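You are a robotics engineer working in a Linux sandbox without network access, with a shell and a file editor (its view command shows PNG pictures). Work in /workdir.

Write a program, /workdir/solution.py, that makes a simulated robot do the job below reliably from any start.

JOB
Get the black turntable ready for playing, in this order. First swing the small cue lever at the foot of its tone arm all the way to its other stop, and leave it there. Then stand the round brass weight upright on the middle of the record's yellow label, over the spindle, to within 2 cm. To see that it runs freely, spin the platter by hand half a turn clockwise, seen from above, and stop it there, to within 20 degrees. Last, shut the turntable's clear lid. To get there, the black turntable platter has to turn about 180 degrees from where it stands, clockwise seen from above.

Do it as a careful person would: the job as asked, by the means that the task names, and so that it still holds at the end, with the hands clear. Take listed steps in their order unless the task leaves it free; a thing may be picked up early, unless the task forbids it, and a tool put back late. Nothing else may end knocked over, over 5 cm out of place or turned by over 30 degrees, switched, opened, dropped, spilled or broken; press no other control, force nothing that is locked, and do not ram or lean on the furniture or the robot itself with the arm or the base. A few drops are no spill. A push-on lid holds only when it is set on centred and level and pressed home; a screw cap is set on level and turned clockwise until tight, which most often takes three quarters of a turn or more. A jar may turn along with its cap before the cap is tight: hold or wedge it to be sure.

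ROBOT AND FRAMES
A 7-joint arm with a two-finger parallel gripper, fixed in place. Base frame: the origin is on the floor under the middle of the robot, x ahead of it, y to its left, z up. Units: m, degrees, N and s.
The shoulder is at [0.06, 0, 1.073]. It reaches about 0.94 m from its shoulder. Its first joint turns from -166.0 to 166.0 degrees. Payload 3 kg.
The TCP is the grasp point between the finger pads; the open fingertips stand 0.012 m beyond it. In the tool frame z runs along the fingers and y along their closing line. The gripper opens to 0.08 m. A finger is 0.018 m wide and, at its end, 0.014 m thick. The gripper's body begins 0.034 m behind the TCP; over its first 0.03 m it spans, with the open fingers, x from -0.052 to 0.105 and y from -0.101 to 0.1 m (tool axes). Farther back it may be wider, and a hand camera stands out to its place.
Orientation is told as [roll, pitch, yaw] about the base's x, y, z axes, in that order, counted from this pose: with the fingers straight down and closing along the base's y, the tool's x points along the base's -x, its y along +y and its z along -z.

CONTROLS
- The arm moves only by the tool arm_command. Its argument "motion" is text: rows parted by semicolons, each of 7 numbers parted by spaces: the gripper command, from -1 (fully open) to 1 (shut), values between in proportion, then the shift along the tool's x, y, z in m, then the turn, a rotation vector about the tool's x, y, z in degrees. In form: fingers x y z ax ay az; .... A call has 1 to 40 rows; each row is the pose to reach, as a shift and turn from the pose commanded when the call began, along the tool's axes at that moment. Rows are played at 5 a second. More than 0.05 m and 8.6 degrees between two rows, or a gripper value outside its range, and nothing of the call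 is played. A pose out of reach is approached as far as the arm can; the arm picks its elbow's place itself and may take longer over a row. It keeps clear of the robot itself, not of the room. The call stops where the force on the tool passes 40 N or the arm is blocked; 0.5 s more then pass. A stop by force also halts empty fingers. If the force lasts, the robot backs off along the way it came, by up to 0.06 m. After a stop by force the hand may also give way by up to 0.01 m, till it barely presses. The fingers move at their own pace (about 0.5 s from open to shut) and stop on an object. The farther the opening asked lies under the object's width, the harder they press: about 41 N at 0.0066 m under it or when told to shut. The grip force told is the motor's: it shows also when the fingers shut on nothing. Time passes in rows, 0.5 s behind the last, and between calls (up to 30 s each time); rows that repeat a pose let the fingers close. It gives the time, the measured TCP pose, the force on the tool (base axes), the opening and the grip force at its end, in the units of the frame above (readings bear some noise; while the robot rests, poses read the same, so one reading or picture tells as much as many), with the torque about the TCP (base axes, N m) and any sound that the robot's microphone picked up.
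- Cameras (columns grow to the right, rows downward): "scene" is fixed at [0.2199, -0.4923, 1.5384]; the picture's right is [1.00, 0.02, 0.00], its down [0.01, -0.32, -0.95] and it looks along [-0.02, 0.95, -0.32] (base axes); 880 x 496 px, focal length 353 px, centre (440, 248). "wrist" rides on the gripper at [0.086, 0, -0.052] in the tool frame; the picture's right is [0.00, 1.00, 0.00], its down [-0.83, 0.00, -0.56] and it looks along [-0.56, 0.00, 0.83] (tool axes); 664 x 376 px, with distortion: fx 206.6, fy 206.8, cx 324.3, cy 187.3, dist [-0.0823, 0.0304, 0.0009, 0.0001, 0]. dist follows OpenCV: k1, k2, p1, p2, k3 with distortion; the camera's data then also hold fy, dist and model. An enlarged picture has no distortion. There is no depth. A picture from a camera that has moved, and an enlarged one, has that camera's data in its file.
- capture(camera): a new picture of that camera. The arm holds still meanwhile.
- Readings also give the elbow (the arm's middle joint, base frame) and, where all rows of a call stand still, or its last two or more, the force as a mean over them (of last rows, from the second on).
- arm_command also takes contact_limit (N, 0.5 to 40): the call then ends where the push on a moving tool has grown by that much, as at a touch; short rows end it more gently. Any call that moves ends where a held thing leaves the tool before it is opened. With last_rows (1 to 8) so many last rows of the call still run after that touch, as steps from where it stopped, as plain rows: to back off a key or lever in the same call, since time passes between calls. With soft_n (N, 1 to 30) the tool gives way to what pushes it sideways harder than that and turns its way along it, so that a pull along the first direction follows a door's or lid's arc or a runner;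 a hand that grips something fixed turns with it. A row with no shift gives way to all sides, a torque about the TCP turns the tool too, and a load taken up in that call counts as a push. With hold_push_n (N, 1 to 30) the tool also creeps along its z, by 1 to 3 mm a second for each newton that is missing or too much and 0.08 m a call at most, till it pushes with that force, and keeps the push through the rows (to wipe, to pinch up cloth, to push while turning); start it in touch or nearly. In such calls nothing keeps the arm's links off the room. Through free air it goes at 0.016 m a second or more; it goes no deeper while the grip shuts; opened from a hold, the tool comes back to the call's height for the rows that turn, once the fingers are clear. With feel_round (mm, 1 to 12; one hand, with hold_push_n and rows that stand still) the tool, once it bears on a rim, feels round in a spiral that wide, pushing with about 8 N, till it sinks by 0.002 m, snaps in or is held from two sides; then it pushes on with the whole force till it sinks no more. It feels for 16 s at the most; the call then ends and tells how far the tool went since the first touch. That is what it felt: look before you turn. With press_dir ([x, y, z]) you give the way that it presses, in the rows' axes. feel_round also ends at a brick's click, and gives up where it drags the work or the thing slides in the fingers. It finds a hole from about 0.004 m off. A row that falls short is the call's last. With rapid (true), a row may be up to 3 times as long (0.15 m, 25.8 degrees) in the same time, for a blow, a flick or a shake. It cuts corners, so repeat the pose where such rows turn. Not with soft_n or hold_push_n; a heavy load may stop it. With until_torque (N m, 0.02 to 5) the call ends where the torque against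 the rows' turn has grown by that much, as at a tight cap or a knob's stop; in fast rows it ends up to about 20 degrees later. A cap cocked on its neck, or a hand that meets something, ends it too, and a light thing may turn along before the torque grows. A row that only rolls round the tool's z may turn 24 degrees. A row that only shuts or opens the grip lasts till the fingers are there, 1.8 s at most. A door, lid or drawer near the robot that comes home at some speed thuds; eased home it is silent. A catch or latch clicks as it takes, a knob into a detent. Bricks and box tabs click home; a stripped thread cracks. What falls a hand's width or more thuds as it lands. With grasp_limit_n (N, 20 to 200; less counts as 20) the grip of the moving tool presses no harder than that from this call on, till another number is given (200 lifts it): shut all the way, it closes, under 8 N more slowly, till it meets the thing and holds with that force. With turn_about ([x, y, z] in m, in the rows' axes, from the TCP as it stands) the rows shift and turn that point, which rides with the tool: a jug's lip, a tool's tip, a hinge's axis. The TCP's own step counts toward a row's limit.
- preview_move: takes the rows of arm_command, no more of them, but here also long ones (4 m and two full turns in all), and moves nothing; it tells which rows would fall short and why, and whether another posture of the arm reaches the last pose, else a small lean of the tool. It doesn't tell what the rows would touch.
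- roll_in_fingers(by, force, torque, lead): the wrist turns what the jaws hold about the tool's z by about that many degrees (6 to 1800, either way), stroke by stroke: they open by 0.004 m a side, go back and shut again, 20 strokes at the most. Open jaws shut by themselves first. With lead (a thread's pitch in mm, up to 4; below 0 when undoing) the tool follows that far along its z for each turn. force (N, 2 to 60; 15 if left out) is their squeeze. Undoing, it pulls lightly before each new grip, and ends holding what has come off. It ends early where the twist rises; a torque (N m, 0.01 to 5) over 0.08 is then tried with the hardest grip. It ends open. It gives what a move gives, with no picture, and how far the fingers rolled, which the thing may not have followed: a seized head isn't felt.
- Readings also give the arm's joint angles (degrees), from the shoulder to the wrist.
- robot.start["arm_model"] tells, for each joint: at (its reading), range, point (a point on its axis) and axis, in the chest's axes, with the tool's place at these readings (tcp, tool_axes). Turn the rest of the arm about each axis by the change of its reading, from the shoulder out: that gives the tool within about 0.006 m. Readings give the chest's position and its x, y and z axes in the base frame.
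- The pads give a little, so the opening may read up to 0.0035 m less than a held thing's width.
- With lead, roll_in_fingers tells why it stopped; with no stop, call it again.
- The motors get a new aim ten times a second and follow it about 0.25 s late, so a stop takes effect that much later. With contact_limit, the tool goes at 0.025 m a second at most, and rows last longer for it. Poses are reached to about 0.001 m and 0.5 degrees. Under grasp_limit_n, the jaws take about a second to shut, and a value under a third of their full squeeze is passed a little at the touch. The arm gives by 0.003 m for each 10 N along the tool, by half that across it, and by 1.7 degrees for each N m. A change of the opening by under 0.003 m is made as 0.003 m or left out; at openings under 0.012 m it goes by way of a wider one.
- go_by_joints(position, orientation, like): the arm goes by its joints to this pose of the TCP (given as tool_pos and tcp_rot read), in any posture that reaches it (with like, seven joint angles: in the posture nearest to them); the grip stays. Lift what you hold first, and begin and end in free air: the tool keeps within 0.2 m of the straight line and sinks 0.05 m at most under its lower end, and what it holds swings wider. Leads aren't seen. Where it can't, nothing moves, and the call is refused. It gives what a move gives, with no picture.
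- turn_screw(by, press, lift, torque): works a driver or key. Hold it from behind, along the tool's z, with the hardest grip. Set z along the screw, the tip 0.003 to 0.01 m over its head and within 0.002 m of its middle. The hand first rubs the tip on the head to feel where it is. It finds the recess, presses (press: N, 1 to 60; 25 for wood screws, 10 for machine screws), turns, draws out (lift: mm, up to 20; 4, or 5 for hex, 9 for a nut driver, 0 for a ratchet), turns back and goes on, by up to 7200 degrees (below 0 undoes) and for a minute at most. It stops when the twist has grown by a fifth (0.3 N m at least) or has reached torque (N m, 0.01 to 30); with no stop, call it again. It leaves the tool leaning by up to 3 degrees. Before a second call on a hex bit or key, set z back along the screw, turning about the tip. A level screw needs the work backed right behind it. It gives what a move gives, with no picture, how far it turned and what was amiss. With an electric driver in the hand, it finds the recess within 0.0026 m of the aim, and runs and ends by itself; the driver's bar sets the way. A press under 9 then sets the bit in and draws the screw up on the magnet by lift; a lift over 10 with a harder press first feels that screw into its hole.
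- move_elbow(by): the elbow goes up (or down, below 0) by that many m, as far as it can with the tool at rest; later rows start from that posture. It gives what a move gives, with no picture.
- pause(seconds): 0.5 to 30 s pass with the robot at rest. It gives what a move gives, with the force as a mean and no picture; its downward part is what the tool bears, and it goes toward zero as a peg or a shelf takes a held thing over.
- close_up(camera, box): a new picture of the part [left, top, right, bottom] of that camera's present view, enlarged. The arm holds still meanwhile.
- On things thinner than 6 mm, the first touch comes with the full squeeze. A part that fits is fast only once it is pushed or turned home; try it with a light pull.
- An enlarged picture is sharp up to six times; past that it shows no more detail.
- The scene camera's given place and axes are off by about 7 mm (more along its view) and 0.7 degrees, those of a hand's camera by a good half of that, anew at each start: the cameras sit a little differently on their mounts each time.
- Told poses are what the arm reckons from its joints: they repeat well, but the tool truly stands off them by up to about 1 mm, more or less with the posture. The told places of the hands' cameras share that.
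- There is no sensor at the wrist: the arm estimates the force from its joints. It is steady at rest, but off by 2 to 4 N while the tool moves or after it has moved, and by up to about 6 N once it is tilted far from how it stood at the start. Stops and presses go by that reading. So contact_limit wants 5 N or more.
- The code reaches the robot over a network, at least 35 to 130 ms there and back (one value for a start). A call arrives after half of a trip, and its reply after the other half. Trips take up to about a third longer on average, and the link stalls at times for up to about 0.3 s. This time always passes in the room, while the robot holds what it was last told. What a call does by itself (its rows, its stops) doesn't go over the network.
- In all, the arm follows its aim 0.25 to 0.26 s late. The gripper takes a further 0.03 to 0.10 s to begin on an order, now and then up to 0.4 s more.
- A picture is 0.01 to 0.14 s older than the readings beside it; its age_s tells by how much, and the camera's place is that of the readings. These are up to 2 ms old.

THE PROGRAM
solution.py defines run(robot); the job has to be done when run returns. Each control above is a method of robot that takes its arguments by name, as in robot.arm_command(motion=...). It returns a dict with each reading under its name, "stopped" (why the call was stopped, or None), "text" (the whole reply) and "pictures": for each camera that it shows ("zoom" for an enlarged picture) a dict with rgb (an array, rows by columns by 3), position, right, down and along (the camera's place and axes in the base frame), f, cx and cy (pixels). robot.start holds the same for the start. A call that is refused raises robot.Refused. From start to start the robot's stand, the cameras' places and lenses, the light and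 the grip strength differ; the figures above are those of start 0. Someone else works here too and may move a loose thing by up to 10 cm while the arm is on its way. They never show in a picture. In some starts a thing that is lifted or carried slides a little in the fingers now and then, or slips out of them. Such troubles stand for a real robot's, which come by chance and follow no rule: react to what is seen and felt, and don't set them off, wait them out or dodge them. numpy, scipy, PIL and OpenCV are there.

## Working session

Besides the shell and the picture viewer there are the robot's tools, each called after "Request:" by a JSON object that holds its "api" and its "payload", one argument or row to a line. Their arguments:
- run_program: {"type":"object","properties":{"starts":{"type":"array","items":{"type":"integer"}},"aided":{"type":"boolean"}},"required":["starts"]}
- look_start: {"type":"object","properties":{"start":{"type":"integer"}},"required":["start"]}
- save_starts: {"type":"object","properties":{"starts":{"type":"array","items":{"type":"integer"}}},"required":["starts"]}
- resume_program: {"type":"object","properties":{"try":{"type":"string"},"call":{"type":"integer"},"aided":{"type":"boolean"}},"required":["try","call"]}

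Start 0 reads:
t: 0.0
tool_pos: [0.2818, 0.1825, 1.529]
tcp_rot: [0.0, 0.0, 0.0]
force: [0.0, 0.0, 0.0]
moment: [0.0, 0.0, 0.0]
gripper_width: 0.0801
grip_force: 0.2
joint angles: [37.1, -15.3, 1.4, 58.5, 0.5, 136.8, 38.9]
elbow: [0.0559, -0.001, 1.4]
chest position: [-0.0001, -0.0001, 1.0731]
chest axes: [[1.0, 0.0, 0.0], [0.0, 1.0, 0.0], [0.0, 0.0, 1.0]]
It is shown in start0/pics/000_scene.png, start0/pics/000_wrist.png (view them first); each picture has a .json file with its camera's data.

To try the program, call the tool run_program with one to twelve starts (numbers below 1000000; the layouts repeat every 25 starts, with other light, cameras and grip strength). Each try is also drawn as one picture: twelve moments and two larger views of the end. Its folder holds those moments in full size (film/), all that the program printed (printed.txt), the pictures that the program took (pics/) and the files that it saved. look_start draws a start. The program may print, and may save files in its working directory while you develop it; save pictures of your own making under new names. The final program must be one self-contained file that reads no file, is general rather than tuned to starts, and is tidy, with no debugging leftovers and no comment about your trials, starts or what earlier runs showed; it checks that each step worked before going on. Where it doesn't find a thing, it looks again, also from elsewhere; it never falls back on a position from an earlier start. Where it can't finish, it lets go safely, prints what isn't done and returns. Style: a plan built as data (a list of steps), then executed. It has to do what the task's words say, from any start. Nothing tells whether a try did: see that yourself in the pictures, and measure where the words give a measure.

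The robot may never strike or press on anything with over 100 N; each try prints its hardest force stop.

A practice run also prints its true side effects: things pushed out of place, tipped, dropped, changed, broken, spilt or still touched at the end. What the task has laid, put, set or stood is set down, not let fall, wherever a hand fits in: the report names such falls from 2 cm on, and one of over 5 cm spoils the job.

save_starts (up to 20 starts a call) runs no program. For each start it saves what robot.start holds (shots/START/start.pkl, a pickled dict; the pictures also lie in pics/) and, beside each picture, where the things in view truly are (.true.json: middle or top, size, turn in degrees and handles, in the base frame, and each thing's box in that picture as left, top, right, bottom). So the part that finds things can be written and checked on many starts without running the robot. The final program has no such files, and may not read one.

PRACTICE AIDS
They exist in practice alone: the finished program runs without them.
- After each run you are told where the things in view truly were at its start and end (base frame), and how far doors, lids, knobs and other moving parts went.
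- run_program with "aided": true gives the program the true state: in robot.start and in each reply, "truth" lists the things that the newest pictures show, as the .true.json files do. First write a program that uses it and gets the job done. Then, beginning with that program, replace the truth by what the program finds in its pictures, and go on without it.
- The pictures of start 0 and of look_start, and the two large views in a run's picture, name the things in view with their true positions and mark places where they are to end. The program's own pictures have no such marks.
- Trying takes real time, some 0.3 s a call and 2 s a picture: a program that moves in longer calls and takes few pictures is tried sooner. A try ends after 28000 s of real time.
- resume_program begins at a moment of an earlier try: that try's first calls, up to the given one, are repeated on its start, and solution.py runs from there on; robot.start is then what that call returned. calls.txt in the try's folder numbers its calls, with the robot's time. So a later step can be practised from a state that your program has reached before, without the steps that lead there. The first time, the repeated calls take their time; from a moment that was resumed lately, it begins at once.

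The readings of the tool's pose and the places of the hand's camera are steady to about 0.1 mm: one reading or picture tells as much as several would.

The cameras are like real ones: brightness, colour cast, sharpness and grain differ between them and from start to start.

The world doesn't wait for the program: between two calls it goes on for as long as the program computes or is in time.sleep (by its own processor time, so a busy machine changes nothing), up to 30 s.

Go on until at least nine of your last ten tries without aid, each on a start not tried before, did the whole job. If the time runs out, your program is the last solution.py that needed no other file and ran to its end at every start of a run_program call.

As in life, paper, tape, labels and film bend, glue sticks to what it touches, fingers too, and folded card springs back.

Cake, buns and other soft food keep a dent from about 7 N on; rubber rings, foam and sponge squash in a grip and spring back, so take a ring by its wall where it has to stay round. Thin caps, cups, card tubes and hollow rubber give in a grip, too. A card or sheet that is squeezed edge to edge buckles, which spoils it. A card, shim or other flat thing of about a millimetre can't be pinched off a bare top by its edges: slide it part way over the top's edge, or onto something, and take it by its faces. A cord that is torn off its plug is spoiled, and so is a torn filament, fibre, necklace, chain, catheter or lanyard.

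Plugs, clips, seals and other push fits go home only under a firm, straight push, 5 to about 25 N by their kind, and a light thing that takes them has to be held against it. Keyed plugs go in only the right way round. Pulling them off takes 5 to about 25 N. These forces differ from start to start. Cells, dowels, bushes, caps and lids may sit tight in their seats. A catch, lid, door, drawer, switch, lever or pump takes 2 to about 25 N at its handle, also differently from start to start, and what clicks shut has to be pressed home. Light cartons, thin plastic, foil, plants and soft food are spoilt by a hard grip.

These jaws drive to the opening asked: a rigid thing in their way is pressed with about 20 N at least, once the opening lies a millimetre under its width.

```bash
cd /workdir; ls -laR . | head -50; cat start0/pics/*.json; nproc; free -g; python3 -c "import cv2, scipy, numpy; print(cv2.__version__, scipy.__version__, numpy.__version__)"
```

```text
.:
total 16
drwxr-xr-x  4 agent agent 4096 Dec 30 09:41 .
drwxr-xr-x 22 root  root  4096 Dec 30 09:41 ..
drwxr-xr-x  2 agent agent 4096 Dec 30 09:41 pics
drwxr-xr-x  3 agent agent 4096 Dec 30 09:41 start0

./pics:
total 8
drwxr-xr-x 2 agent agent 4096 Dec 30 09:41 .
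drwxr-xr-x 4 agent agent 4096 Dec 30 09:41 ..

./start0:
total 12
drwxr-xr-x 3 agent agent 4096 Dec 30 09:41 .
drwxr-xr-x 4 agent agent 4096 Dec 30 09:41 ..
drwxr-xr-x 2 agent agent 4096 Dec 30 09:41 pics

./start0/pics:
total 968
drwxr-xr-x 2 agent agent   4096 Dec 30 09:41 .
drwxr-xr-x 3 agent agent   4096 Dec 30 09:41 ..
-rw-r--r-- 1 agent agent    197 Jan  1  1970 000_scene.json
-rw-r--r-- 1 agent agent 614228 Jan  1  1970 000_scene.png
-rw-r--r-- 1 agent agent    271 Jan  1  1970 000_wrist.json
-rw-r--r-- 1 agent agent 359568 Jan  1  1970 000_wrist.png
{"position": [0.2199, -0.4923, 1.5384], "right": [0.9999, 0.0162, 0.0], "down": [0.0051, -0.3171, -0.9484], "along": [-0.0154, 0.9483, -0.3171], "f": 353.1, "cx": 440.0, "cy": 248.0, "age_s": 0.13}{"position": [0.1959, 0.183, 1.5815], "right": [-0.0002, 1.0, 0.002], "down": [0.8269, -0.001, 0.5624], "along": [0.5624, 0.0017, -0.8269], "f": 206.6, "cx": 324.3, "cy": 187.3, "fy": 206.8, "dist": [-0.0823, 0.0304, 0.0009, 0.0001, 0], "model": "radial", "age_s": 0.128}2
               total        used        free      shared  buff/cache   available
Mem:               3           0           3           0           0           3
Swap:              0           0           0
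4.12.0 1.16.1 2.3.5
```

View /workdir/start0/pics/000_scene.png

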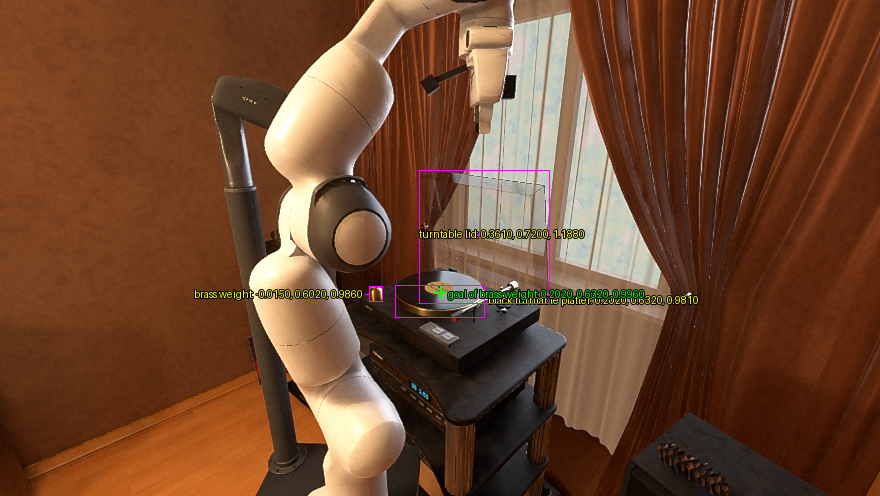

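View /workdir/start0/pics/000_wrist.png

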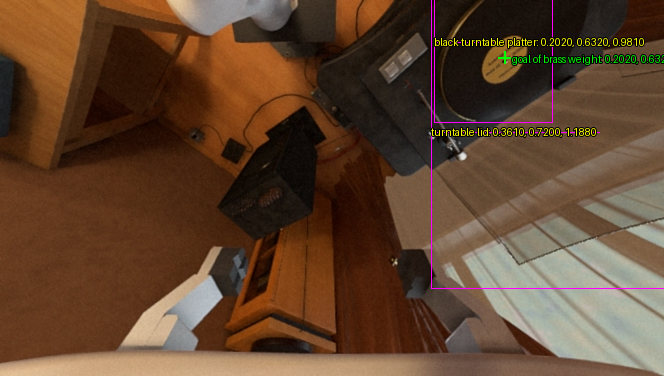

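Request:
{"api": "save_starts", "payload": {
  "starts": [0,1,2,3,4,5,6,7,8,9,10,11,12,13,14,15,16,17,18,19]
}}

```text
shots/0: start.pkl, pics/000_scene.true.json, pics/000_wrist.true.json
shots/1: start.pkl, pics/000_scene.true.json, pics/000_wrist.true.json
shots/2: start.pkl, pics/000_scene.true.json, pics/000_wrist.true.json
shots/3: start.pkl, pics/000_scene.true.json, pics/000_wrist.true.json
shots/4: start.pkl, pics/000_scene.true.json, pics/000_wrist.true.json
shots/5: start.pkl, pics/000_scene.true.json, pics/000_wrist.true.json
shots/6: start.pkl, pics/000_scene.true.json, pics/000_wrist.true.json
shots/7: start.pkl, pics/000_scene.true.json, pics/000_wrist.true.json
shots/8: start.pkl, pics/000_scene.true.json, pics/000_wrist.true.json
shots/9: start.pkl, pics/000_scene.true.json, pics/000_wrist.true.json
shots/10: start.pkl, pics/000_scene.true.json, pics/000_wrist.true.json
shots/11: start.pkl, pics/000_scene.true.json, pics/000_wrist.true.json
shots/12: start.pkl, pics/000_scene.true.json, pics/000_wrist.true.json
shots/13: start.pkl, pics/000_scene.true.json, pics/000_wrist.true.json
shots/14: start.pkl, pics/000_scene.true.json, pics/000_wrist.true.json
shots/15: start.pkl, pics/000_scene.true.json, pics/000_wrist.true.json
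shots/16: start.pkl, pics/000_scene.true.json, pics/000_wrist.true.json
shots/17: start.pkl, pics/000_scene.true.json, pics/000_wrist.true.json
shots/18: start.pkl, pics/000_scene.true.json, pics/000_wrist.true.json
shots/19: start.pkl, pics/000_scene.true.json, pics/000_wrist.true.json
```

Request:
{"api": "look_start", "payload": {
  "start": 1
}}

```text
t: 0.0
tool_pos: [0.2017, 0.2687, 1.5285]
tcp_rot: [0.0, 0.0, -0.1]
force: [0.0, 0.0, 0.0]
moment: [0.0, 0.0, 0.0]
gripper_width: 0.0801
grip_force: 0.0
joint angles: [49.3, -12.5, 8.5, 55.6, 2.7, 136.9, 59.7]
elbow: [0.058, 0.0158, 1.399]
chest position: [0.0002, -0.0, 1.0729]
chest axes: [[1.0, 0.0, 0.0], [0.0, 1.0, 0.0], [0.0, 0.0, 1.0]]
pictures: runs/002_start1/pics/000_scene.png, runs/002_start1/pics/000_wrist.png
```

```bash
cd /workdir; cat shots/0/pics/000_scene.true.json; echo; cat shots/0/pics/000_wrist.true.json; echo; python3 -c "
import pickle
d=pickle.load(open('shots/0/start.pkl','rb'))
for k,v in d.items():
    if k=='pictures':
        for c,p in v.items(): print(c,{a:(b if a!='rgb' else b.shape) for a,b in p.items()})
    else: print(k,repr(v))
"; ls shots/0 shots/0/pics
```

```text
{"time_s": 0.0, "things": [{"name": "brass weight", "centre": [-0.015, 0.602, 0.986], "size": [0.043, 0.043, 0.04], "yaw": -45.0, "tilt": 0, "foot_top_z": [0.966, 1.006], "box": [369, 286, 382, 301]}, {"name": "middle of the black turntable's record", "top": [0.202, 0.632, 0.996], "size": [0.045, 0.045], "yaw": -45.0}, {"name": "black turntable platter", "centre": [0.202, 0.632, 0.981], "moves": "turns", "axis": [0.0, 0.0, -1.0], "pivot": [0.202, 0.632, 0.969], "now": -0.0, "shut_open": [0.0, 360.0], "box": [395, 285, 484, 317]}, {"name": "turntable lid", "centre": [0.361, 0.72, 1.188], "handles": [[0.331, 0.69, 1.369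]], "moves": "turns", "axis": [-0.71, 0.71, 0.0], "pivot": [0.366, 0.725, 0.982], "now": 75.0, "shut_open": [0.0, 75.0], "box": [419, 170, 549, 303]}]}
{"time_s": 0.0, "things": [{"name": "brass weight", "centre": [-0.015, 0.602, 0.986], "size": [0.043, 0.043, 0.04], "yaw": -45.0, "tilt": 0, "foot_top_z": [0.966, 1.006]}, {"name": "middle of the black turntable's record", "top": [0.202, 0.632, 0.996], "size": [0.045, 0.045], "yaw": -45.0}, {"name": "black turntable platter", "centre": [0.202, 0.632, 0.981], "moves": "turns", "axis": [0.0, 0.0, -1.0], "pivot": [0.202, 0.632, 0.969], "now": -0.0, "shut_open": [0.0, 360.0], "box": [434, -33, 552, 122]}, {"name": "turntable lid", "centre": [0.361, 0.72, 1.188], "handles": [[0.331, 0.69, 1.369]], "moves": "turns", "axis": [-0.71, 0.71, 0.0], "pivot": [0.366, 0.725, 0.982], "now": 75.0, "shut_open": [0.0, 75.0], "box": [431, -27, 876, 288]}]}
stopped None
text 't: 0.0\ntool_pos: [0.2818, 0.1825, 1.529]\ntcp_rot: [0.0, 0.0, 0.0]\nforce: [0.0, 0.0, 0.0]\nmoment: [0.0, 0.0, 0.0]\ngripper_width: 0.0801\ngrip_force: 0.2\njoint angles: [37.1, -15.3, 1.4, 58.5, 0.5, 136.8, 38.9]\nelbow: [0.0559, -0.001, 1.4]\nchest position: [-0.0001, -0.0001, 1.0731]\nchest axes: [[1.0, 0.0, 0.0], [0.0, 1.0, 0.0], [0.0, 0.0, 1.0]]'
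t 0.0
tool_pos [0.2818, 0.1825, 1.529]
tcp_rot [0.0, 0.0, 0.0]
force [0.0, 0.0, 0.0]
moment [0.0, 0.0, 0.0]
gripper_width 0.0801
grip_force 0.2
joint angles [37.1, -15.3, 1.4, 58.5, 0.5, 136.8, 38.9]
elbow [0.0559, -0.001, 1.4]
chest position [-0.0001, -0.0001, 1.0731]
chest axes [[1.0, 0.0, 0.0], [0.0, 1.0, 0.0], [0.0, 0.0, 1.0]]
scene {'position': array([ 0.2199, -0.4923,  1.5384]), 'right': array([0.9999, 0.0162, 0.    ]), 'down': array([ 0.0051, -0.3171, -0.9484]), 'along': array([-0.0154,  0.9483, -0.3171]), 'f': 353.1, 'cx': 440.0, 'cy': 248.0, 'age_s': 0.13, 'rgb': (496, 880, 3)}
wrist {'position': array([0.1959, 0.183 , 1.5815]), 'right': array([-2.e-04,  1.e+00,  2.e-03]), 'down': array([ 0.8269, -0.001 ,  0.5624]), 'along': array([ 0.5624,  0.0017, -0.8269]), 'f': 206.6, 'cx': 324.3, 'cy': 187.3, 'fy': 206.8, 'dist': array([-0.0823,  0.0304,  0.0009,  0.0001,  0.    ]), 'model': 'radial', 'age_s': 0.128, 'rgb': (376, 664, 3)}
arm_model {'at': [37.08, -15.28, 1.43, 58.48, 0.54, 136.77, 38.88], 'range': [[-164.0, 164.0], [-99.0, 99.0], [-164.0, 164.0], [6.0, 174.0], [-164.0, 164.0], [-33.0, 179.0], [-209.0, 119.0]], 'point': [[0.06, 0.0, 0.0], [0.06, 0.0, 0.0], [-0.0064, -0.0502, 0.3048], [0.0558, -0.0006, 0.3266], [0.2132, 0.1272, 0.6629], [0.2132, 0.1272, 0.6629], [0.2817, 0.1825, 0.556]], 'axis': [[0.0, 0.0, 1.0], [-0.6029, 0.7978, 0.0], [-0.2102, -0.1589, 0.9647], [-0.622, 0.783, -0.0066], [0.5331, 0.4295, 0.7289], [-0.6274, 0.7787, -0.0001], [0.0004, 0.0002, -1.0]], 'slides': [False, False, False, False, False, False, False], 'tcp': [0.2818, 0.1825, 0.456], 'tool_axes': [[-1.0, 0.0005, -0.0004], [0.0005, 1.0, 0.0002], [0.0004, 0.0002, -1.0]]}
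shots/0:
pics
start.pkl

shots/0/pics:
000_scene.json
000_scene.png
000_scene.true.json
000_wrist.json
000_wrist.png
000_wrist.true.json
```

Request:
{"api": "save_starts", "payload": {
  "starts": [20,21,22,23,24,25,26,27,28,29]
}}

```text
shots/20: start.pkl, pics/000_scene.true.json, pics/000_wrist.true.json
shots/21: start.pkl, pics/000_scene.true.json, pics/000_wrist.true.json
shots/22: start.pkl, pics/000_scene.true.json, pics/000_wrist.true.json
shots/23: start.pkl, pics/000_scene.true.json, pics/000_wrist.true.json
shots/24: start.pkl, pics/000_scene.true.json, pics/000_wrist.true.json
shots/25: start.pkl, pics/000_scene.true.json, pics/000_wrist.true.json
shots/26: start.pkl, pics/000_scene.true.json, pics/000_wrist.true.json
shots/27: start.pkl, pics/000_scene.true.json, pics/000_wrist.true.json
shots/28: start.pkl, pics/000_scene.true.json, pics/000_wrist.true.json
shots/29: start.pkl, pics/000_scene.true.json, pics/000_wrist.true.json
```

View /workdir/runs/002_start1/pics/000_scene.png

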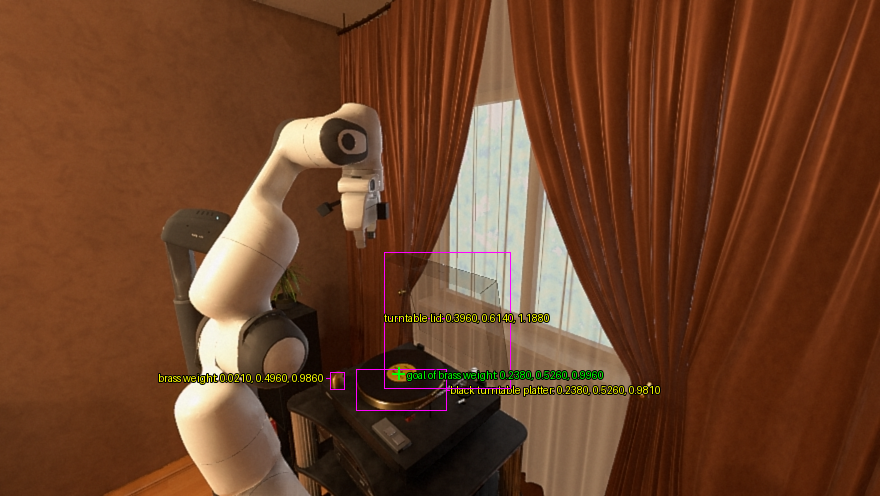

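```bash
cd /workdir; cat > tab.py <<'E'
import json,pickle,numpy as np,cv2
ims=[];ws=[]
for s in range(30):
    d=pickle.load(open(f'shots/{s}/start.pkl','rb'))
    t=json.load(open(f'shots/{s}/pics/000_scene.true.json'))['things']
    n={x['name']:x for x in t}
    w=n.get('brass weight'); p=n.get('black turntable platter'); l=n.get('turntable lid')
    print(s,len(t),'tool',d['tool_pos'],d['tcp_rot'],'chest',d['chest position'][2],'W',w and (w['centre'],w['size'],w['yaw']),'P',p and (p['pivot'],p['now']),'L',l and (l['pivot'],l['axis'],l['now'],l['handles']), 'cam',d['pictures']['scene']['position'], d['pictures']['scene']['f'],d['pictures']['wrist']['f'])
    for x in t:
        if x['name'] not in ('brass weight','black turntable platter','turntable lid',"middle of the black turntable's record"): print('   ',x)
    a=d['pictures']['scene']['rgb'][:,:,::-1]; b=d['pictures']['wrist']['rgb'][:,:,::-1]
    a=cv2.resize(a,(440,248)); b=cv2.resize(b,(440,248))
    cv2.putText(a,str(s),(5,20),0,0.7,(255,255,255),2); cv2.putText(b,str(s),(5,20),0,0.7,(255,255,255),2)
    ims.append(a); ws.append(b)
def sheet(L,n): return np.vstack([np.hstack(L[i:i+n]) for i in range(0,len(L),n)])
cv2.imwrite('pics/sheet_scene_a.png',sheet(ims[:16],4)); cv2.imwrite('pics/sheet_scene_b.png',sheet(ims[14:],4))
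cv2.imwrite('pics/sheet_wrist_a.png',sheet(ws[:16],4)); cv2.imwrite('pics/sheet_wrist_b.png',sheet(ws[14:],4))
E
python3 tab.py
```

```text
0 4 tool [0.2818, 0.1825, 1.529] [0.0, 0.0, 0.0] chest 1.0731 W ([-0.015, 0.602, 0.986], [0.043, 0.043, 0.04], -45.0) P ([0.202, 0.632, 0.969], -0.0) L ([0.366, 0.725, 0.982], [-0.71, 0.71, 0.0], 75.0, [[0.331, 0.69, 1.369]]) cam [ 0.2199 -0.4923  1.5384] 353.1 206.6
1 4 tool [0.2017, 0.2687, 1.5285] [0.0, 0.0, -0.1] chest 1.0729 W ([0.021, 0.496, 0.986], [0.043, 0.043, 0.04], -45.0) P ([0.238, 0.526, 0.969], -0.0) L ([0.402, 0.619, 0.982], [-0.71, 0.71, 0.0], 75.0, [[0.366, 0.584, 1.369]]) cam [ 0.3998 -0.492   1.699 ] 331.1 206.6
2 4 tool [0.3001, 0.151, 1.529] [0.0, 0.0, 0.0] chest 1.073 W ([-0.015, 0.531, 0.986], [0.043, 0.043, 0.04], -45.0) P ([0.202, 0.561, 0.969], -0.0) L ([0.366, 0.655, 0.982], [-0.71, 0.71, 0.0], 75.0, [[0.331, 0.619, 1.369]]) cam [ 0.4023 -0.4926  1.5382] 342.3 206.6
3 4 tool [-0.0191, 0.3354, 1.5285] [-0.1, 0.0, 0.0] chest 1.0732 W ([-0.015, 0.602, 0.986], [0.043, 0.043, 0.04], -45.0) P ([0.202, 0.632, 0.969], -0.0) L ([0.366, 0.725, 0.982], [-0.71, 0.71, 0.0], 75.0, [[0.331, 0.69, 1.369]]) cam [ 0.4045 -0.6442  1.6974] 265.9 206.6
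4 6 tool [0.5726, 0.012, 1.3063] [0.0, 0.0, 0.0] chest 1.0729 W ([0.021, 0.496, 0.986], [0.043, 0.043, 0.04], -45.0) P ([0.238, 0.526, 0.969], -0.0) L ([0.402, 0.619, 0.982], [-0.71, 0.71, 0.0], 75.0, [[0.366, 0.584, 1.369]]) cam [ 0.397  -0.4925  1.5395] 387.8 206.6
    {'name': 'black turntable cue lever', 'centre': [0.43, 0.393, 0.985], 'handles': [[0.424, 0.387, 0.986]], 'moves': 'turns', 'axis': [-0.71, 0.71, 0.0], 'pivot': [0.448, 0.412, 0.98], 'now': -0.0, 'shut_open': [0.0, 50.0], 'box': [588, 415, 602, 420]}
    {'name': 'fir cone', 'centre': [0.693, -0.125, 0.967], 'size': [0.115, 0.047, 0.047], 'yaw': -51.0, 'tilt': 0, 'foot_top_z': [0.944, 0.991]}
5 4 tool [0.1134, 0.3164, 1.5287] [0.0, 0.0, -0.1] chest 1.0729 W ([-0.015, 0.531, 0.986], [0.043, 0.043, 0.04], -45.0) P ([0.202, 0.561, 0.969], -0.0) L ([0.366, 0.655, 0.982], [-0.71, 0.71, 0.0], 75.0, [[0.331, 0.619, 1.369]]) cam [ 0.4021 -0.643   1.6974] 399.3 206.6
6 4 tool [0.3047, 0.1416, 1.5285] [0.0, 0.2, 0.0] chest 1.073 W ([-0.015, 0.602, 0.986], [0.043, 0.043, 0.04], -45.0) P ([0.202, 0.632, 0.969], -0.0) L ([0.366, 0.725, 0.982], [-0.71, 0.71, 0.0], 75.0, [[0.331, 0.69, 1.369]]) cam [ 0.3979 -0.4922  1.5405] 308.1 206.6
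7 4 tool [0.0778, 0.3353, 1.5243] [-0.7, 0.7, -0.8] chest 1.073 W ([0.021, 0.496, 0.986], [0.043, 0.043, 0.04], -45.0) P ([0.238, 0.526, 0.969], -0.0) L ([0.402, 0.619, 0.982], [-0.71, 0.71, 0.0], 75.0, [[0.366, 0.584, 1.369]]) cam [ 0.3969 -0.643   1.5381] 333.1 206.6
8 4 tool [0.2659, 0.2054, 1.5288] [0.0, 0.0, 0.0] chest 1.073 W ([-0.015, 0.531, 0.986], [0.043, 0.043, 0.04], -45.0) P ([0.202, 0.562, 0.969], -0.0) L ([0.366, 0.655, 0.982], [-0.71, 0.71, 0.0], 75.0, [[0.331, 0.62, 1.369]]) cam [ 0.3985 -0.4921  1.5395] 370.8 206.6
9 4 tool [0.1705, 0.2896, 1.5292] [0.1, 0.0, -0.1] chest 1.0731 W ([-0.015, 0.602, 0.986], [0.043, 0.043, 0.04], -45.0) P ([0.202, 0.632, 0.969], -0.0) L ([0.366, 0.725, 0.982], [-0.71, 0.71, 0.0], 75.0, [[0.331, 0.69, 1.369]]) cam [ 0.4044 -0.6444  1.697 ] 265.9 206.6
10 4 tool [0.0183, 0.3355, 1.5291] [0.0, 0.1, 0.0] chest 1.0728 W ([0.021, 0.496, 0.986], [0.043, 0.043, 0.04], -45.0) P ([0.238, 0.526, 0.969], -0.0) L ([0.402, 0.619, 0.982], [-0.71, 0.71, 0.0], 75.0, [[0.366, 0.584, 1.369]]) cam [ 0.394  -0.4945  1.5412] 265.9 206.6
11 6 tool [0.5698, 0.0578, 1.3063] [0.0, 0.0, 0.0] chest 1.0729 W ([-0.015, 0.531, 0.986], [0.043, 0.043, 0.04], -45.0) P ([0.202, 0.561, 0.969], -0.0) L ([0.366, 0.655, 0.982], [-0.71, 0.71, 0.0], 75.0, [[0.331, 0.619, 1.369]]) cam [ 0.4038 -0.6435  1.6979] 332.8 206.6
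    {'name': 'black turntable cue lever', 'centre': [0.394, 0.428, 0.985], 'handles': [[0.389, 0.423, 0.986]], 'moves': 'turns', 'axis': [-0.71, 0.71, 0.0], 'pivot': [0.413, 0.447, 0.98], 'now': -0.0, 'shut_open': [0.0, 50.0]}
    {'name': 'fir cone', 'centre': [0.657, -0.09, 0.967], 'size': [0.115, 0.047, 0.047], 'yaw': -51.0, 'tilt': 0, 'foot_top_z': [0.944, 0.991], 'box': [393, 416, 437, 442]}
12 4 tool [0.2267, 0.2485, 1.529] [0.1, 0.1, -0.2] chest 1.0729 W ([-0.015, 0.602, 0.986], [0.043, 0.043, 0.04], -45.0) P ([0.202, 0.632, 0.969], -0.0) L ([0.366, 0.726, 0.982], [-0.71, 0.71, 0.0], 75.0, [[0.331, 0.69, 1.369]]) cam [ 0.2194 -0.492   1.5395] 326.0 206.6
13 4 tool [-0.0204, 0.3356, 1.5288] [0.0, 0.0, 0.0] chest 1.073 W ([0.021, 0.496, 0.986], [0.043, 0.043, 0.04], -45.0) P ([0.238, 0.526, 0.969], -0.0) L ([0.402, 0.619, 0.982], [-0.71, 0.71, 0.0], 75.0, [[0.366, 0.584, 1.369]]) cam [ 0.3999 -0.492   1.5394] 358.4 206.6
14 4 tool [0.0484, 0.3318, 1.5288] [0.0, 0.1, 0.0] chest 1.0729 W ([-0.015, 0.531, 0.986], [0.043, 0.043, 0.04], -45.0) P ([0.202, 0.561, 0.969], -0.0) L ([0.366, 0.655, 0.982], [-0.71, 0.71, 0.0], 75.0, [[0.331, 0.619, 1.369]]) cam [ 0.3951 -0.6447  1.6971] 325.8 206.6
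15 5 tool [0.2798, 0.1853, 1.529] [0.0, 0.0, 0.0] chest 1.073 W ([0.021, 0.496, 0.986], [0.043, 0.043, 0.04], -45.0) P ([0.238, 0.526, 0.969], -0.0) L ([0.402, 0.619, 0.982], [-0.71, 0.71, 0.0], 75.0, [[0.366, 0.584, 1.369]]) cam [ 0.3948 -0.6436  1.5413] 285.8 206.6
    {'name': 'black turntable cue lever', 'centre': [0.43, 0.393, 0.985], 'handles': [[0.424, 0.387, 0.986]], 'moves': 'turns', 'axis': [-0.71, 0.71, 0.0], 'pivot': [0.448, 0.412, 0.98], 'now': -0.0, 'shut_open': [0.0, 50.0], 'box': [695, 463, 710, 467]}
16 4 tool [0.0573, 0.3307, 1.529] [0.0, 0.0, -0.1] chest 1.0731 W ([-0.015, 0.531, 0.986], [0.043, 0.043, 0.04], -45.0) P ([0.202, 0.561, 0.969], -0.0) L ([0.366, 0.655, 0.982], [-0.71, 0.71, 0.0], 75.0, [[0.331, 0.619, 1.369]]) cam [ 0.3987 -0.4923  1.6986] 330.4 206.6
17 4 tool [0.1693, 0.2906, 1.5292] [0.0, 0.0, 0.0] chest 1.073 W ([-0.015, 0.531, 0.986], [0.043, 0.043, 0.04], -45.0) P ([0.202, 0.561, 0.969], -0.0) L ([0.366, 0.655, 0.982], [-0.71, 0.71, 0.0], 75.0, [[0.331, 0.619, 1.369]]) cam [ 0.3948 -0.6441  1.699 ] 338.4 206.6
18 4 tool [0.2325, 0.2425, 1.5291] [0.0, 0.0, 0.0] chest 1.0729 W ([-0.015, 0.531, 0.986], [0.043, 0.043, 0.04], -45.0) P ([0.202, 0.562, 0.969], -0.0) L ([0.366, 0.655, 0.982], [-0.71, 0.71, 0.0], 75.0, [[0.331, 0.62, 1.369]]) cam [ 0.3987 -0.4926  1.6979] 355.6 206.6
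19 4 tool [0.2822, 0.1822, 1.5288] [0.0, 0.0, 0.0] chest 1.0728 W ([-0.015, 0.531, 0.986], [0.043, 0.043, 0.04], -45.0) P ([0.202, 0.562, 0.969], -0.0) L ([0.366, 0.655, 0.982], [-0.71, 0.71, 0.0], 75.0, [[0.331, 0.62, 1.369]]) cam [ 0.4008 -0.4922  1.5387] 300.2 206.6
20 4 tool [0.1282, 0.3099, 1.5293] [-0.1, -0.1, 0.0] chest 1.0731 W ([-0.015, 0.531, 0.986], [0.043, 0.043, 0.04], -45.0) P ([0.202, 0.561, 0.969], -0.0) L ([0.366, 0.655, 0.982], [-0.71, 0.71, 0.0], 75.0, [[0.331, 0.619, 1.369]]) cam [ 0.4022 -0.4928  1.5378] 336.5 206.6
21 6 tool [0.5698, 0.0577, 1.3064] [0.0, 0.0, 0.0] chest 1.0731 W ([-0.015, 0.531, 0.986], [0.043, 0.043, 0.04], -45.0) P ([0.202, 0.561, 0.969], -0.0) L ([0.366, 0.655, 0.982], [-0.71, 0.71, 0.0], 75.0, [[0.331, 0.619, 1.369]]) cam [ 0.3945 -0.492   1.54  ] 302.5 206.6
    {'name': 'black turntable cue lever', 'centre': [0.394, 0.428, 0.985], 'handles': [[0.389, 0.423, 0.986]], 'moves': 'turns', 'axis': [-0.71, 0.71, 0.0], 'pivot': [0.413, 0.447, 0.98], 'now': -0.0, 'shut_open': [0.0, 50.0], 'box': [630, 423, 644, 427]}
    {'name': 'fir cone', 'centre': [0.657, -0.09, 0.967], 'size': [0.115, 0.047, 0.047], 'yaw': -51.0, 'tilt': 0, 'foot_top_z': [0.944, 0.991]}
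22 4 tool [-0.0078, 0.3359, 1.5285] [-0.1, -0.1, 0.2] chest 1.0729 W ([-0.015, 0.531, 0.986], [0.043, 0.043, 0.04], -45.0) P ([0.202, 0.562, 0.969], -0.0) L ([0.366, 0.655, 0.982], [-0.71, 0.71, 0.0], 75.0, [[0.331, 0.62, 1.369]]) cam [ 0.4004 -0.6433  1.6964] 348.2 206.6
23 5 tool [0.1344, 0.3078, 1.5291] [0.0, 0.0, 0.0] chest 1.0729 W ([-0.015, 0.531, 0.986], [0.043, 0.043, 0.04], -45.0) P ([0.202, 0.561, 0.969], -0.0) L ([0.366, 0.655, 0.982], [-0.71, 0.71, 0.0], 75.0, [[0.331, 0.619, 1.369]]) cam [ 0.4027 -0.4927  1.5387] 390.5 206.6
    {'name': 'black turntable cue lever', 'centre': [0.394, 0.428, 0.985], 'handles': [[0.389, 0.423, 0.986]], 'moves': 'turns', 'axis': [-0.71, 0.71, 0.0], 'pivot': [0.413, 0.447, 0.98], 'now': -0.0, 'shut_open': [0.0, 50.0], 'box': [310, 366, 323, 374]}
24 4 tool [0.1676, 0.2914, 1.5287] [0.0, 0.0, 0.0] chest 1.073 W ([-0.015, 0.531, 0.986], [0.043, 0.043, 0.04], -45.0) P ([0.202, 0.561, 0.969], -0.0) L ([0.366, 0.655, 0.982], [-0.71, 0.71, 0.0], 75.0, [[0.331, 0.619, 1.369]]) cam [ 0.4014 -0.493   1.697 ] 391.3 206.6
25 4 tool [0.1626, 0.2937, 1.5291] [0.1, 0.1, -0.1] chest 1.0731 W ([-0.015, 0.602, 0.986], [0.043, 0.043, 0.04], -45.0) P ([0.202, 0.632, 0.969], -0.0) L ([0.366, 0.725, 0.982], [-0.71, 0.71, 0.0], 75.0, [[0.331, 0.69, 1.369]]) cam [ 0.3977 -0.6423  1.5401] 387.1 206.6
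26 4 tool [-0.0129, 0.3359, 1.5288] [0.0, 0.0, 0.0] chest 1.073 W ([0.021, 0.496, 0.986], [0.043, 0.043, 0.04], -45.0) P ([0.238, 0.526, 0.969], -0.0) L ([0.402, 0.619, 0.982], [-0.71, 0.71, 0.0], 75.0, [[0.366, 0.584, 1.369]]) cam [ 0.4005 -0.492   1.5394] 404.7 206.6
27 5 tool [0.1581, 0.2964, 1.5289] [-0.1, 0.1, -0.3] chest 1.073 W ([-0.015, 0.531, 0.986], [0.043, 0.043, 0.04], -45.0) P ([0.202, 0.561, 0.969], -0.0) L ([0.366, 0.655, 0.982], [-0.71, 0.71, 0.0], 75.0, [[0.331, 0.619, 1.369]]) cam [ 0.3944 -0.4943  1.6994] 295.0 206.6
    {'name': 'black turntable cue lever', 'centre': [0.394, 0.428, 0.985], 'handles': [[0.389, 0.423, 0.986]], 'moves': 'turns', 'axis': [-0.71, 0.71, 0.0], 'pivot': [0.413, 0.447, 0.98], 'now': -0.0, 'shut_open': [0.0, 50.0], 'box': [680, 468, 696, 472]}
28 4 tool [0.0151, 0.3357, 1.5291] [0.0, 0.1, 0.0] chest 1.0731 W ([-0.015, 0.602, 0.986], [0.043, 0.043, 0.04], -45.0) P ([0.202, 0.632, 0.969], -0.0) L ([0.366, 0.725, 0.982], [-0.71, 0.71, 0.0], 75.0, [[0.331, 0.69, 1.369]]) cam [ 0.4009 -0.6419  1.6999] 319.0 206.6
29 5 tool [0.3036, 0.1432, 1.5295] [0.0, -0.1, 0.1] chest 1.0728 W ([0.021, 0.496, 0.986], [0.043, 0.043, 0.04], -45.0) P ([0.238, 0.526, 0.969], -0.0) L ([0.402, 0.619, 0.982], [-0.71, 0.71, 0.0], 75.0, [[0.366, 0.584, 1.369]]) cam [ 0.3968 -0.4926  1.5396] 409.5 206.6
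    {'name': 'black turntable cue lever', 'centre': [0.43, 0.393, 0.985], 'handles': [[0.424, 0.387, 0.986]], 'moves': 'turns', 'axis': [-0.71, 0.71, 0.0], 'pivot': [0.448, 0.412, 0.98], 'now': -0.0, 'shut_open': [0.0, 50.0], 'box': [618, 438, 633, 443]}
```

View /workdir/pics/sheet_scene_a.png

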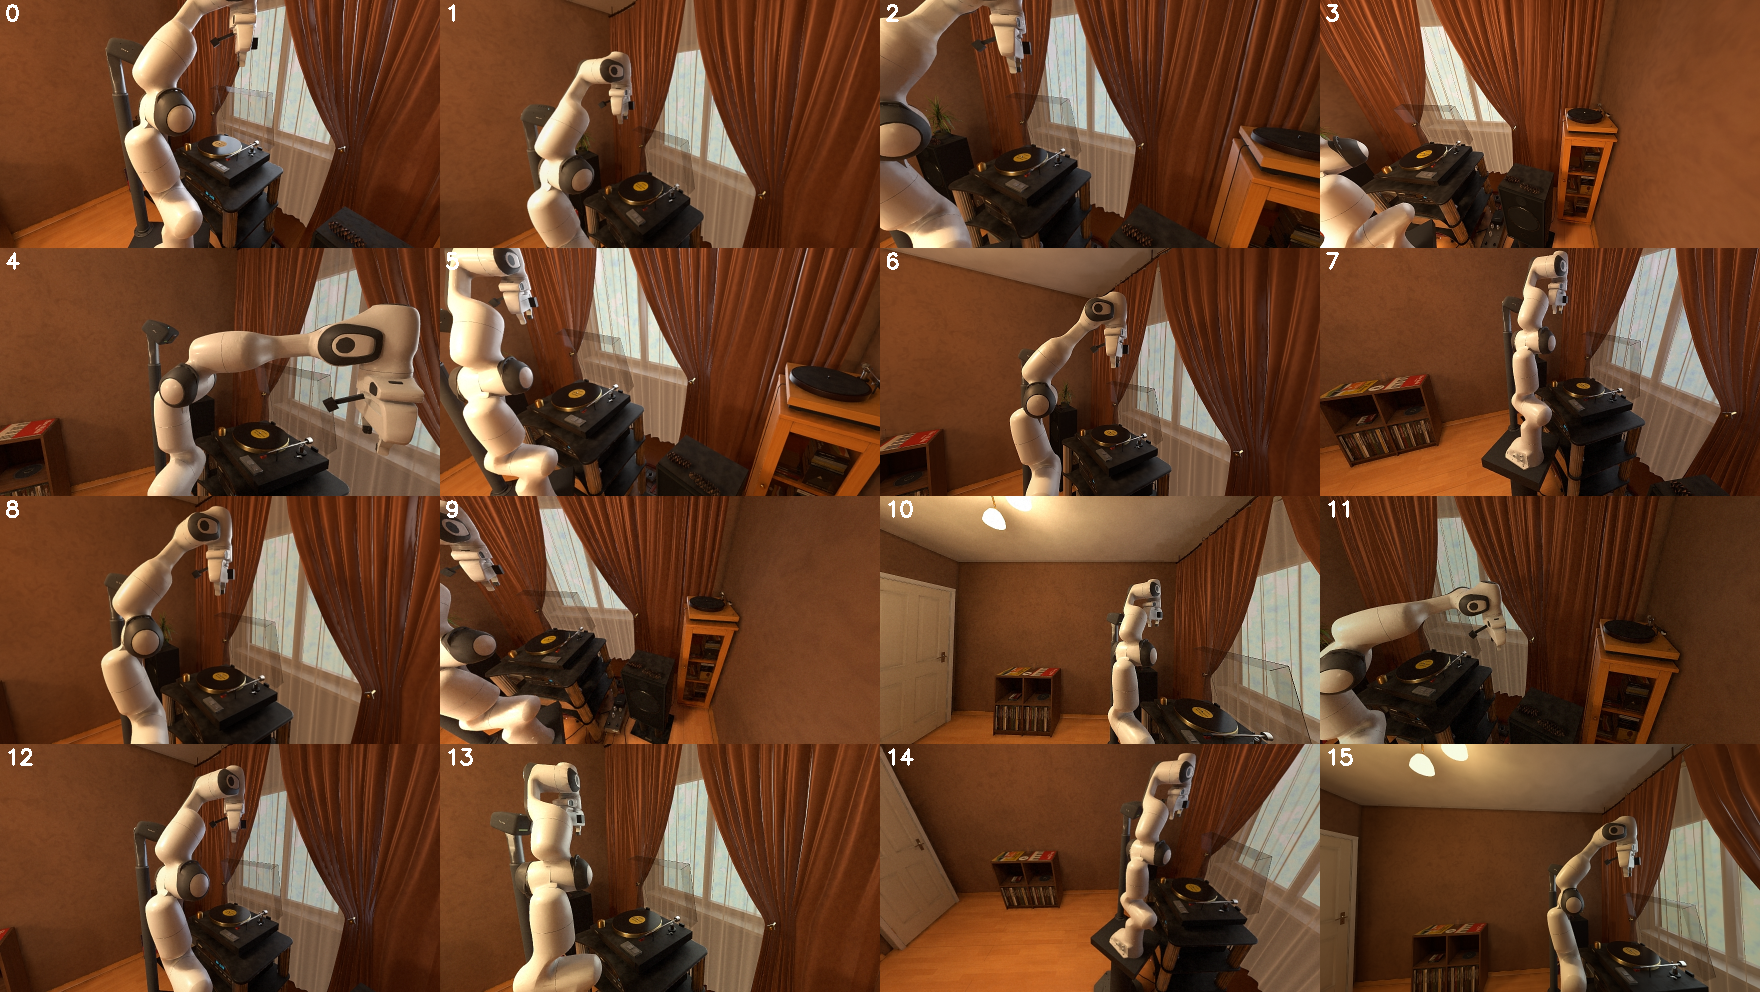

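View /workdir/pics/sheet_wrist_a.png

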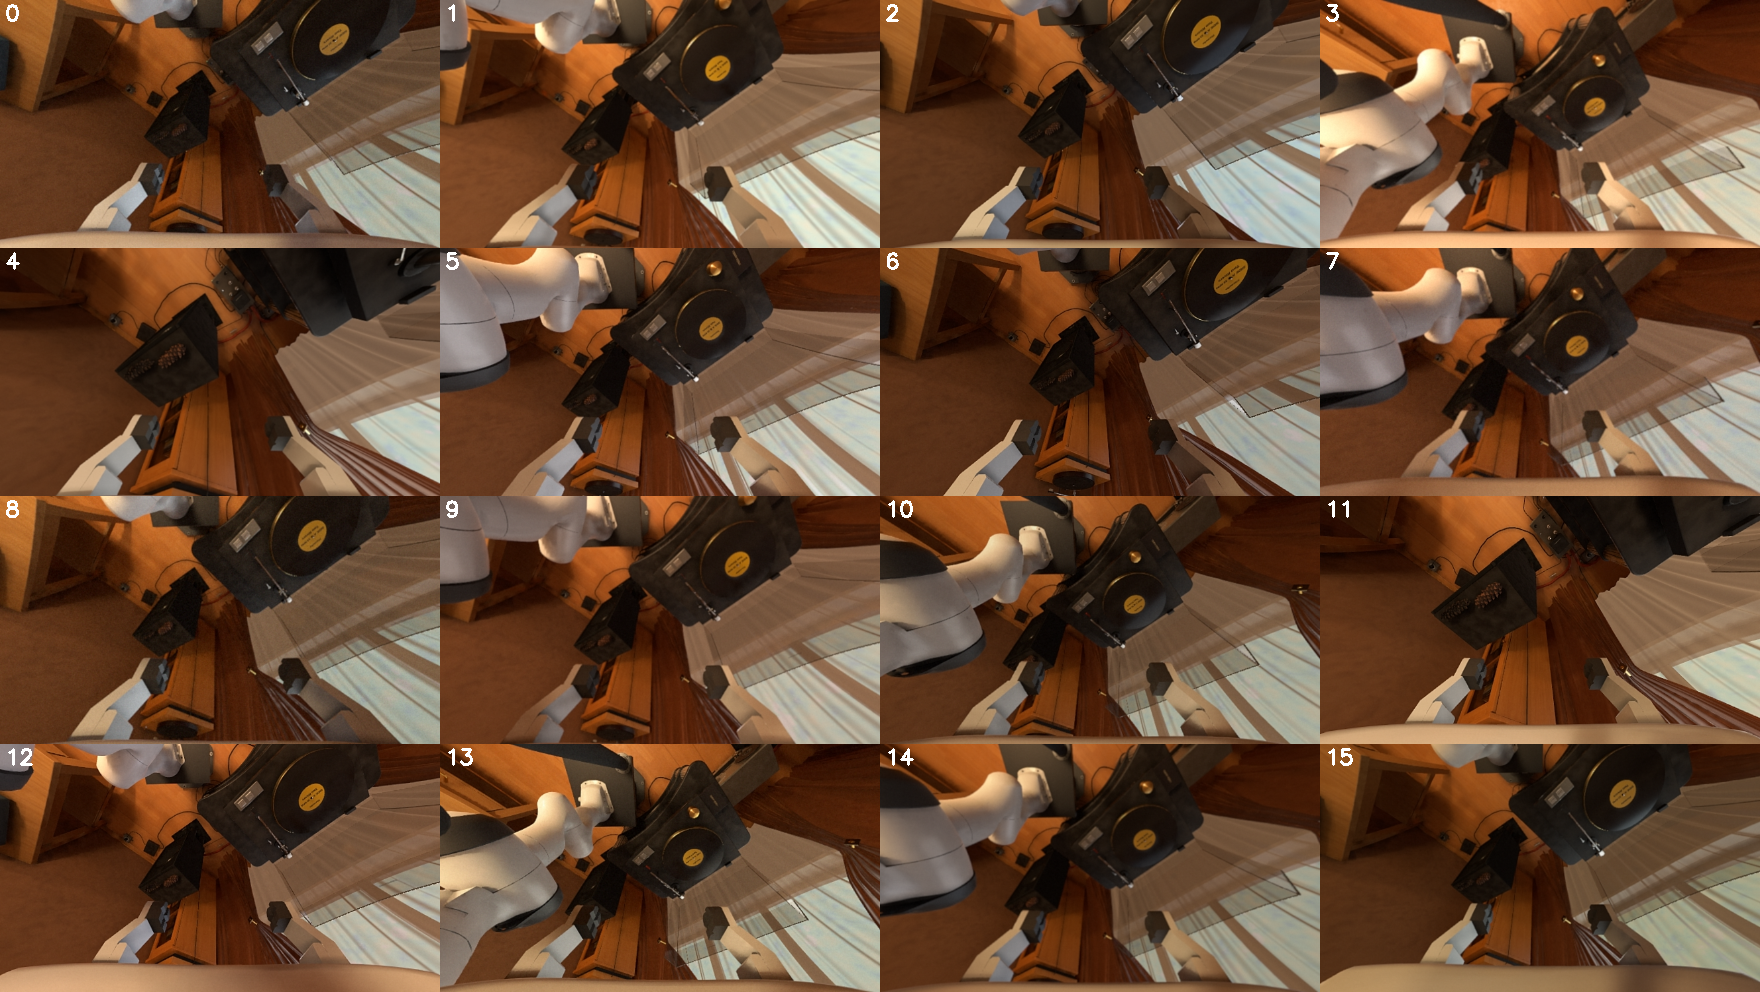

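```bash
mkdir -p /workdir/dev; cd /workdir; cat > dev/lib.py <<'E'
import pickle
import numpy as np, cv2
from scipy.spatial.transform import Rotation as Rot
R0=np.diag([-1.,1,-1])
def rot_of(rpy): return Rot.from_euler('xyz',rpy,degrees=True).as_matrix()@R0
def rpy_of(R): return Rot.from_matrix(R@R0).as_euler('xyz',degrees=True)
class Arm:
    def __init__(s,robot):
        s.r=robot; s.last=robot.start; s.g=-1.0 if robot.start['gripper_width']>0.078 else 1.0; s.n=0
    @property
    def p(s): return np.array(s.last['tool_pos'])
    @property
    def R(s): return rot_of(s.last['tcp_rot'])
    def rep(s,tag):
        d=s.last
        print(tag,'t',d['t'],'p',d['tool_pos'],d['tcp_rot'],'F',d['force'],'M',d['moment'],'w',d['gripper_width'],d['grip_force'],'q',d['joint angles'],'stop',d['stopped'], {k:v for k,v in d.items() if k not in ('t','tool_pos','tcp_rot','force','moment','gripper_width','grip_force','joint angles','stopped','text','pictures','elbow','chest position','chest axes','truth','arm_model')})
    def path(s,poses,g=None,step=0.04,turn=8,hold=0,tag='',**kw):
        if g is not None: s.g=g
        pts=[];p,R=s.p,s.R
        for q,Q in poses:
            rv=Rot.from_matrix(R.T@Q).as_rotvec()
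            n=max(1,int(np.ceil(max(np.linalg.norm(q-p)/step,np.degrees(np.linalg.norm(rv))/turn))))
            for i in range(1,n+1): pts.append((p+(q-p)*i/n,R@Rot.from_rotvec(rv*i/n).as_matrix()))
            p,R=q,Q
        pts+= [pts[-1]]*hold
        while pts:
            ch,pts=pts[:40],pts[40:]
            p,R=s.p,s.R
            rows=['%.3f '%s.g+' '.join('%.5f'%x for x in np.r_[R.T@(q-p),Rot.from_matrix(R.T@Q).as_rotvec(degrees=True)]) for q,Q in ch]
            s.last=s.r.arm_command(motion='; '.join(rows),**kw)
            s.rep(tag)
            if s.last['stopped']: break
        return s.last
    def go(s,p,R,**kw): return s.path([(np.array(p,float),R)],**kw)
    def snap(s,name,cam='wrist',box=None):
        d=s.r.capture(camera=cam) if box is None else s.r.close_up(camera=cam,box=[int(b) for b in box])
        pic=d['pictures'][cam if box is None else 'zoom']
        pickle.dump(dict(pic=pic,truth=d.get('truth')),open(name+'.pkl','wb'))
        return pic,d
def project(pic,P):
    d=np.atleast_2d(P)-pic['position']
    z=d@pic['along']; x=d@pic['right']/z; y=d@pic['down']/z
    if pic.get('dist') is not None:
        k1,k2,p1,p2,k3=pic['dist']; r=x*x+y*y; k=1+k1*r+k2*r*r+k3*r**3
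        x,y=x*k+2*p1*x*y+p2*(r+2*x*x),y*k+p1*(r+2*y*y)+2*p2*x*y
    return np.c_[pic['f']*x+pic['cx'],pic.get('fy',pic['f'])*y+pic['cy']]
class Deck:
    def __init__(s,c,yaw=45.):
        s.c=np.array([c[0],c[1],0.]); s.yaw=yaw; a=np.radians(yaw)
        s.v=np.array([np.cos(a),np.sin(a),0]); s.u=np.array([np.sin(a),-np.cos(a),0])
    def P(s,u,v,z): return s.c+u*s.u+v*s.v+np.array([0,0,z])
    def L(s,p): d=np.array(p)-s.c; return np.array([d@s.u,d@s.v,d[2]])
    def R(s,yaw=0,lean=0,roll=0):
        return (Rot.from_euler('z',s.yaw+yaw,degrees=True)*Rot.from_euler('y',-lean,degrees=True)*Rot.from_euler('z',roll,degrees=True)).as_matrix()@R0
def thing(d,name):
    t=d.get('truth') or []
    if isinstance(t,dict): t=t['things']
    for x in t:
        if x['name']==name: return x
def boxat(pic,P,h):
    x,y=project(pic,P)[0]; w=h*664/376
    return [max(0,x-w),max(0,y-h),min(664,x+w),min(376,y+h)]
E
cat > dev/e1.py <<'E'
def run(robot):
    a=Arm(robot); D=Deck(thing(robot.start,'black turntable platter')['pivot'])
    a.go(D.P(0.05,-0.2,1.45),D.R(),tag='up')
    print(a.last['text']); print(list(a.last.get('pictures',{}).keys()))
    a.go(D.P(0.05,-0.17,1.22),D.R(),tag='over')
    pic,d=a.snap('over'); print(d['text'],d.get('truth'))
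    pic2,d=a.snap('over_z',box=boxat(pic,D.P(0.05,0,0.98),110)); print(d['text'], pic2['rgb'].shape,{k:v for k,v in pic2.items() if k!='rgb'})
    a.snap('over_lever',box=boxat(pic,D.P(0.22,0.05,0.98),32))
    a.go(D.P(0.22,-0.06,1.10),D.R(),tag='lever')
    pic,d=a.snap('lev')
    a.snap('lev_z',box=boxat(pic,D.P(0.22,0.05,0.98),60))
    a.go(D.P(0.27,-0.03,1.10),D.R(yaw=45),tag='lever')
    pic,d=a.snap('lev2')
    a.snap('lev2_z',box=boxat(pic,D.P(0.22,0.05,0.98),60))
    a.go(D.P(0.05,-0.17,1.22),D.R(),tag='over')
    a.go(D.P(-0.132,-0.2,1.10),D.R(),tag='weight')
    pic,d=a.snap('w')
    a.snap('w_z',box=boxat(pic,D.P(-0.132,-0.175,0.986),50))
    pic=a.snap('sc',cam='scene')[0]
    x,y=project(pic,D.P(0.05,0,1.12))[0]
    a.snap('sc_z',cam='scene',box=[x-130,y-100,x+130,y+100])
E
cat dev/lib.py dev/e1.py > solution.py
```

```text
(no output)
```

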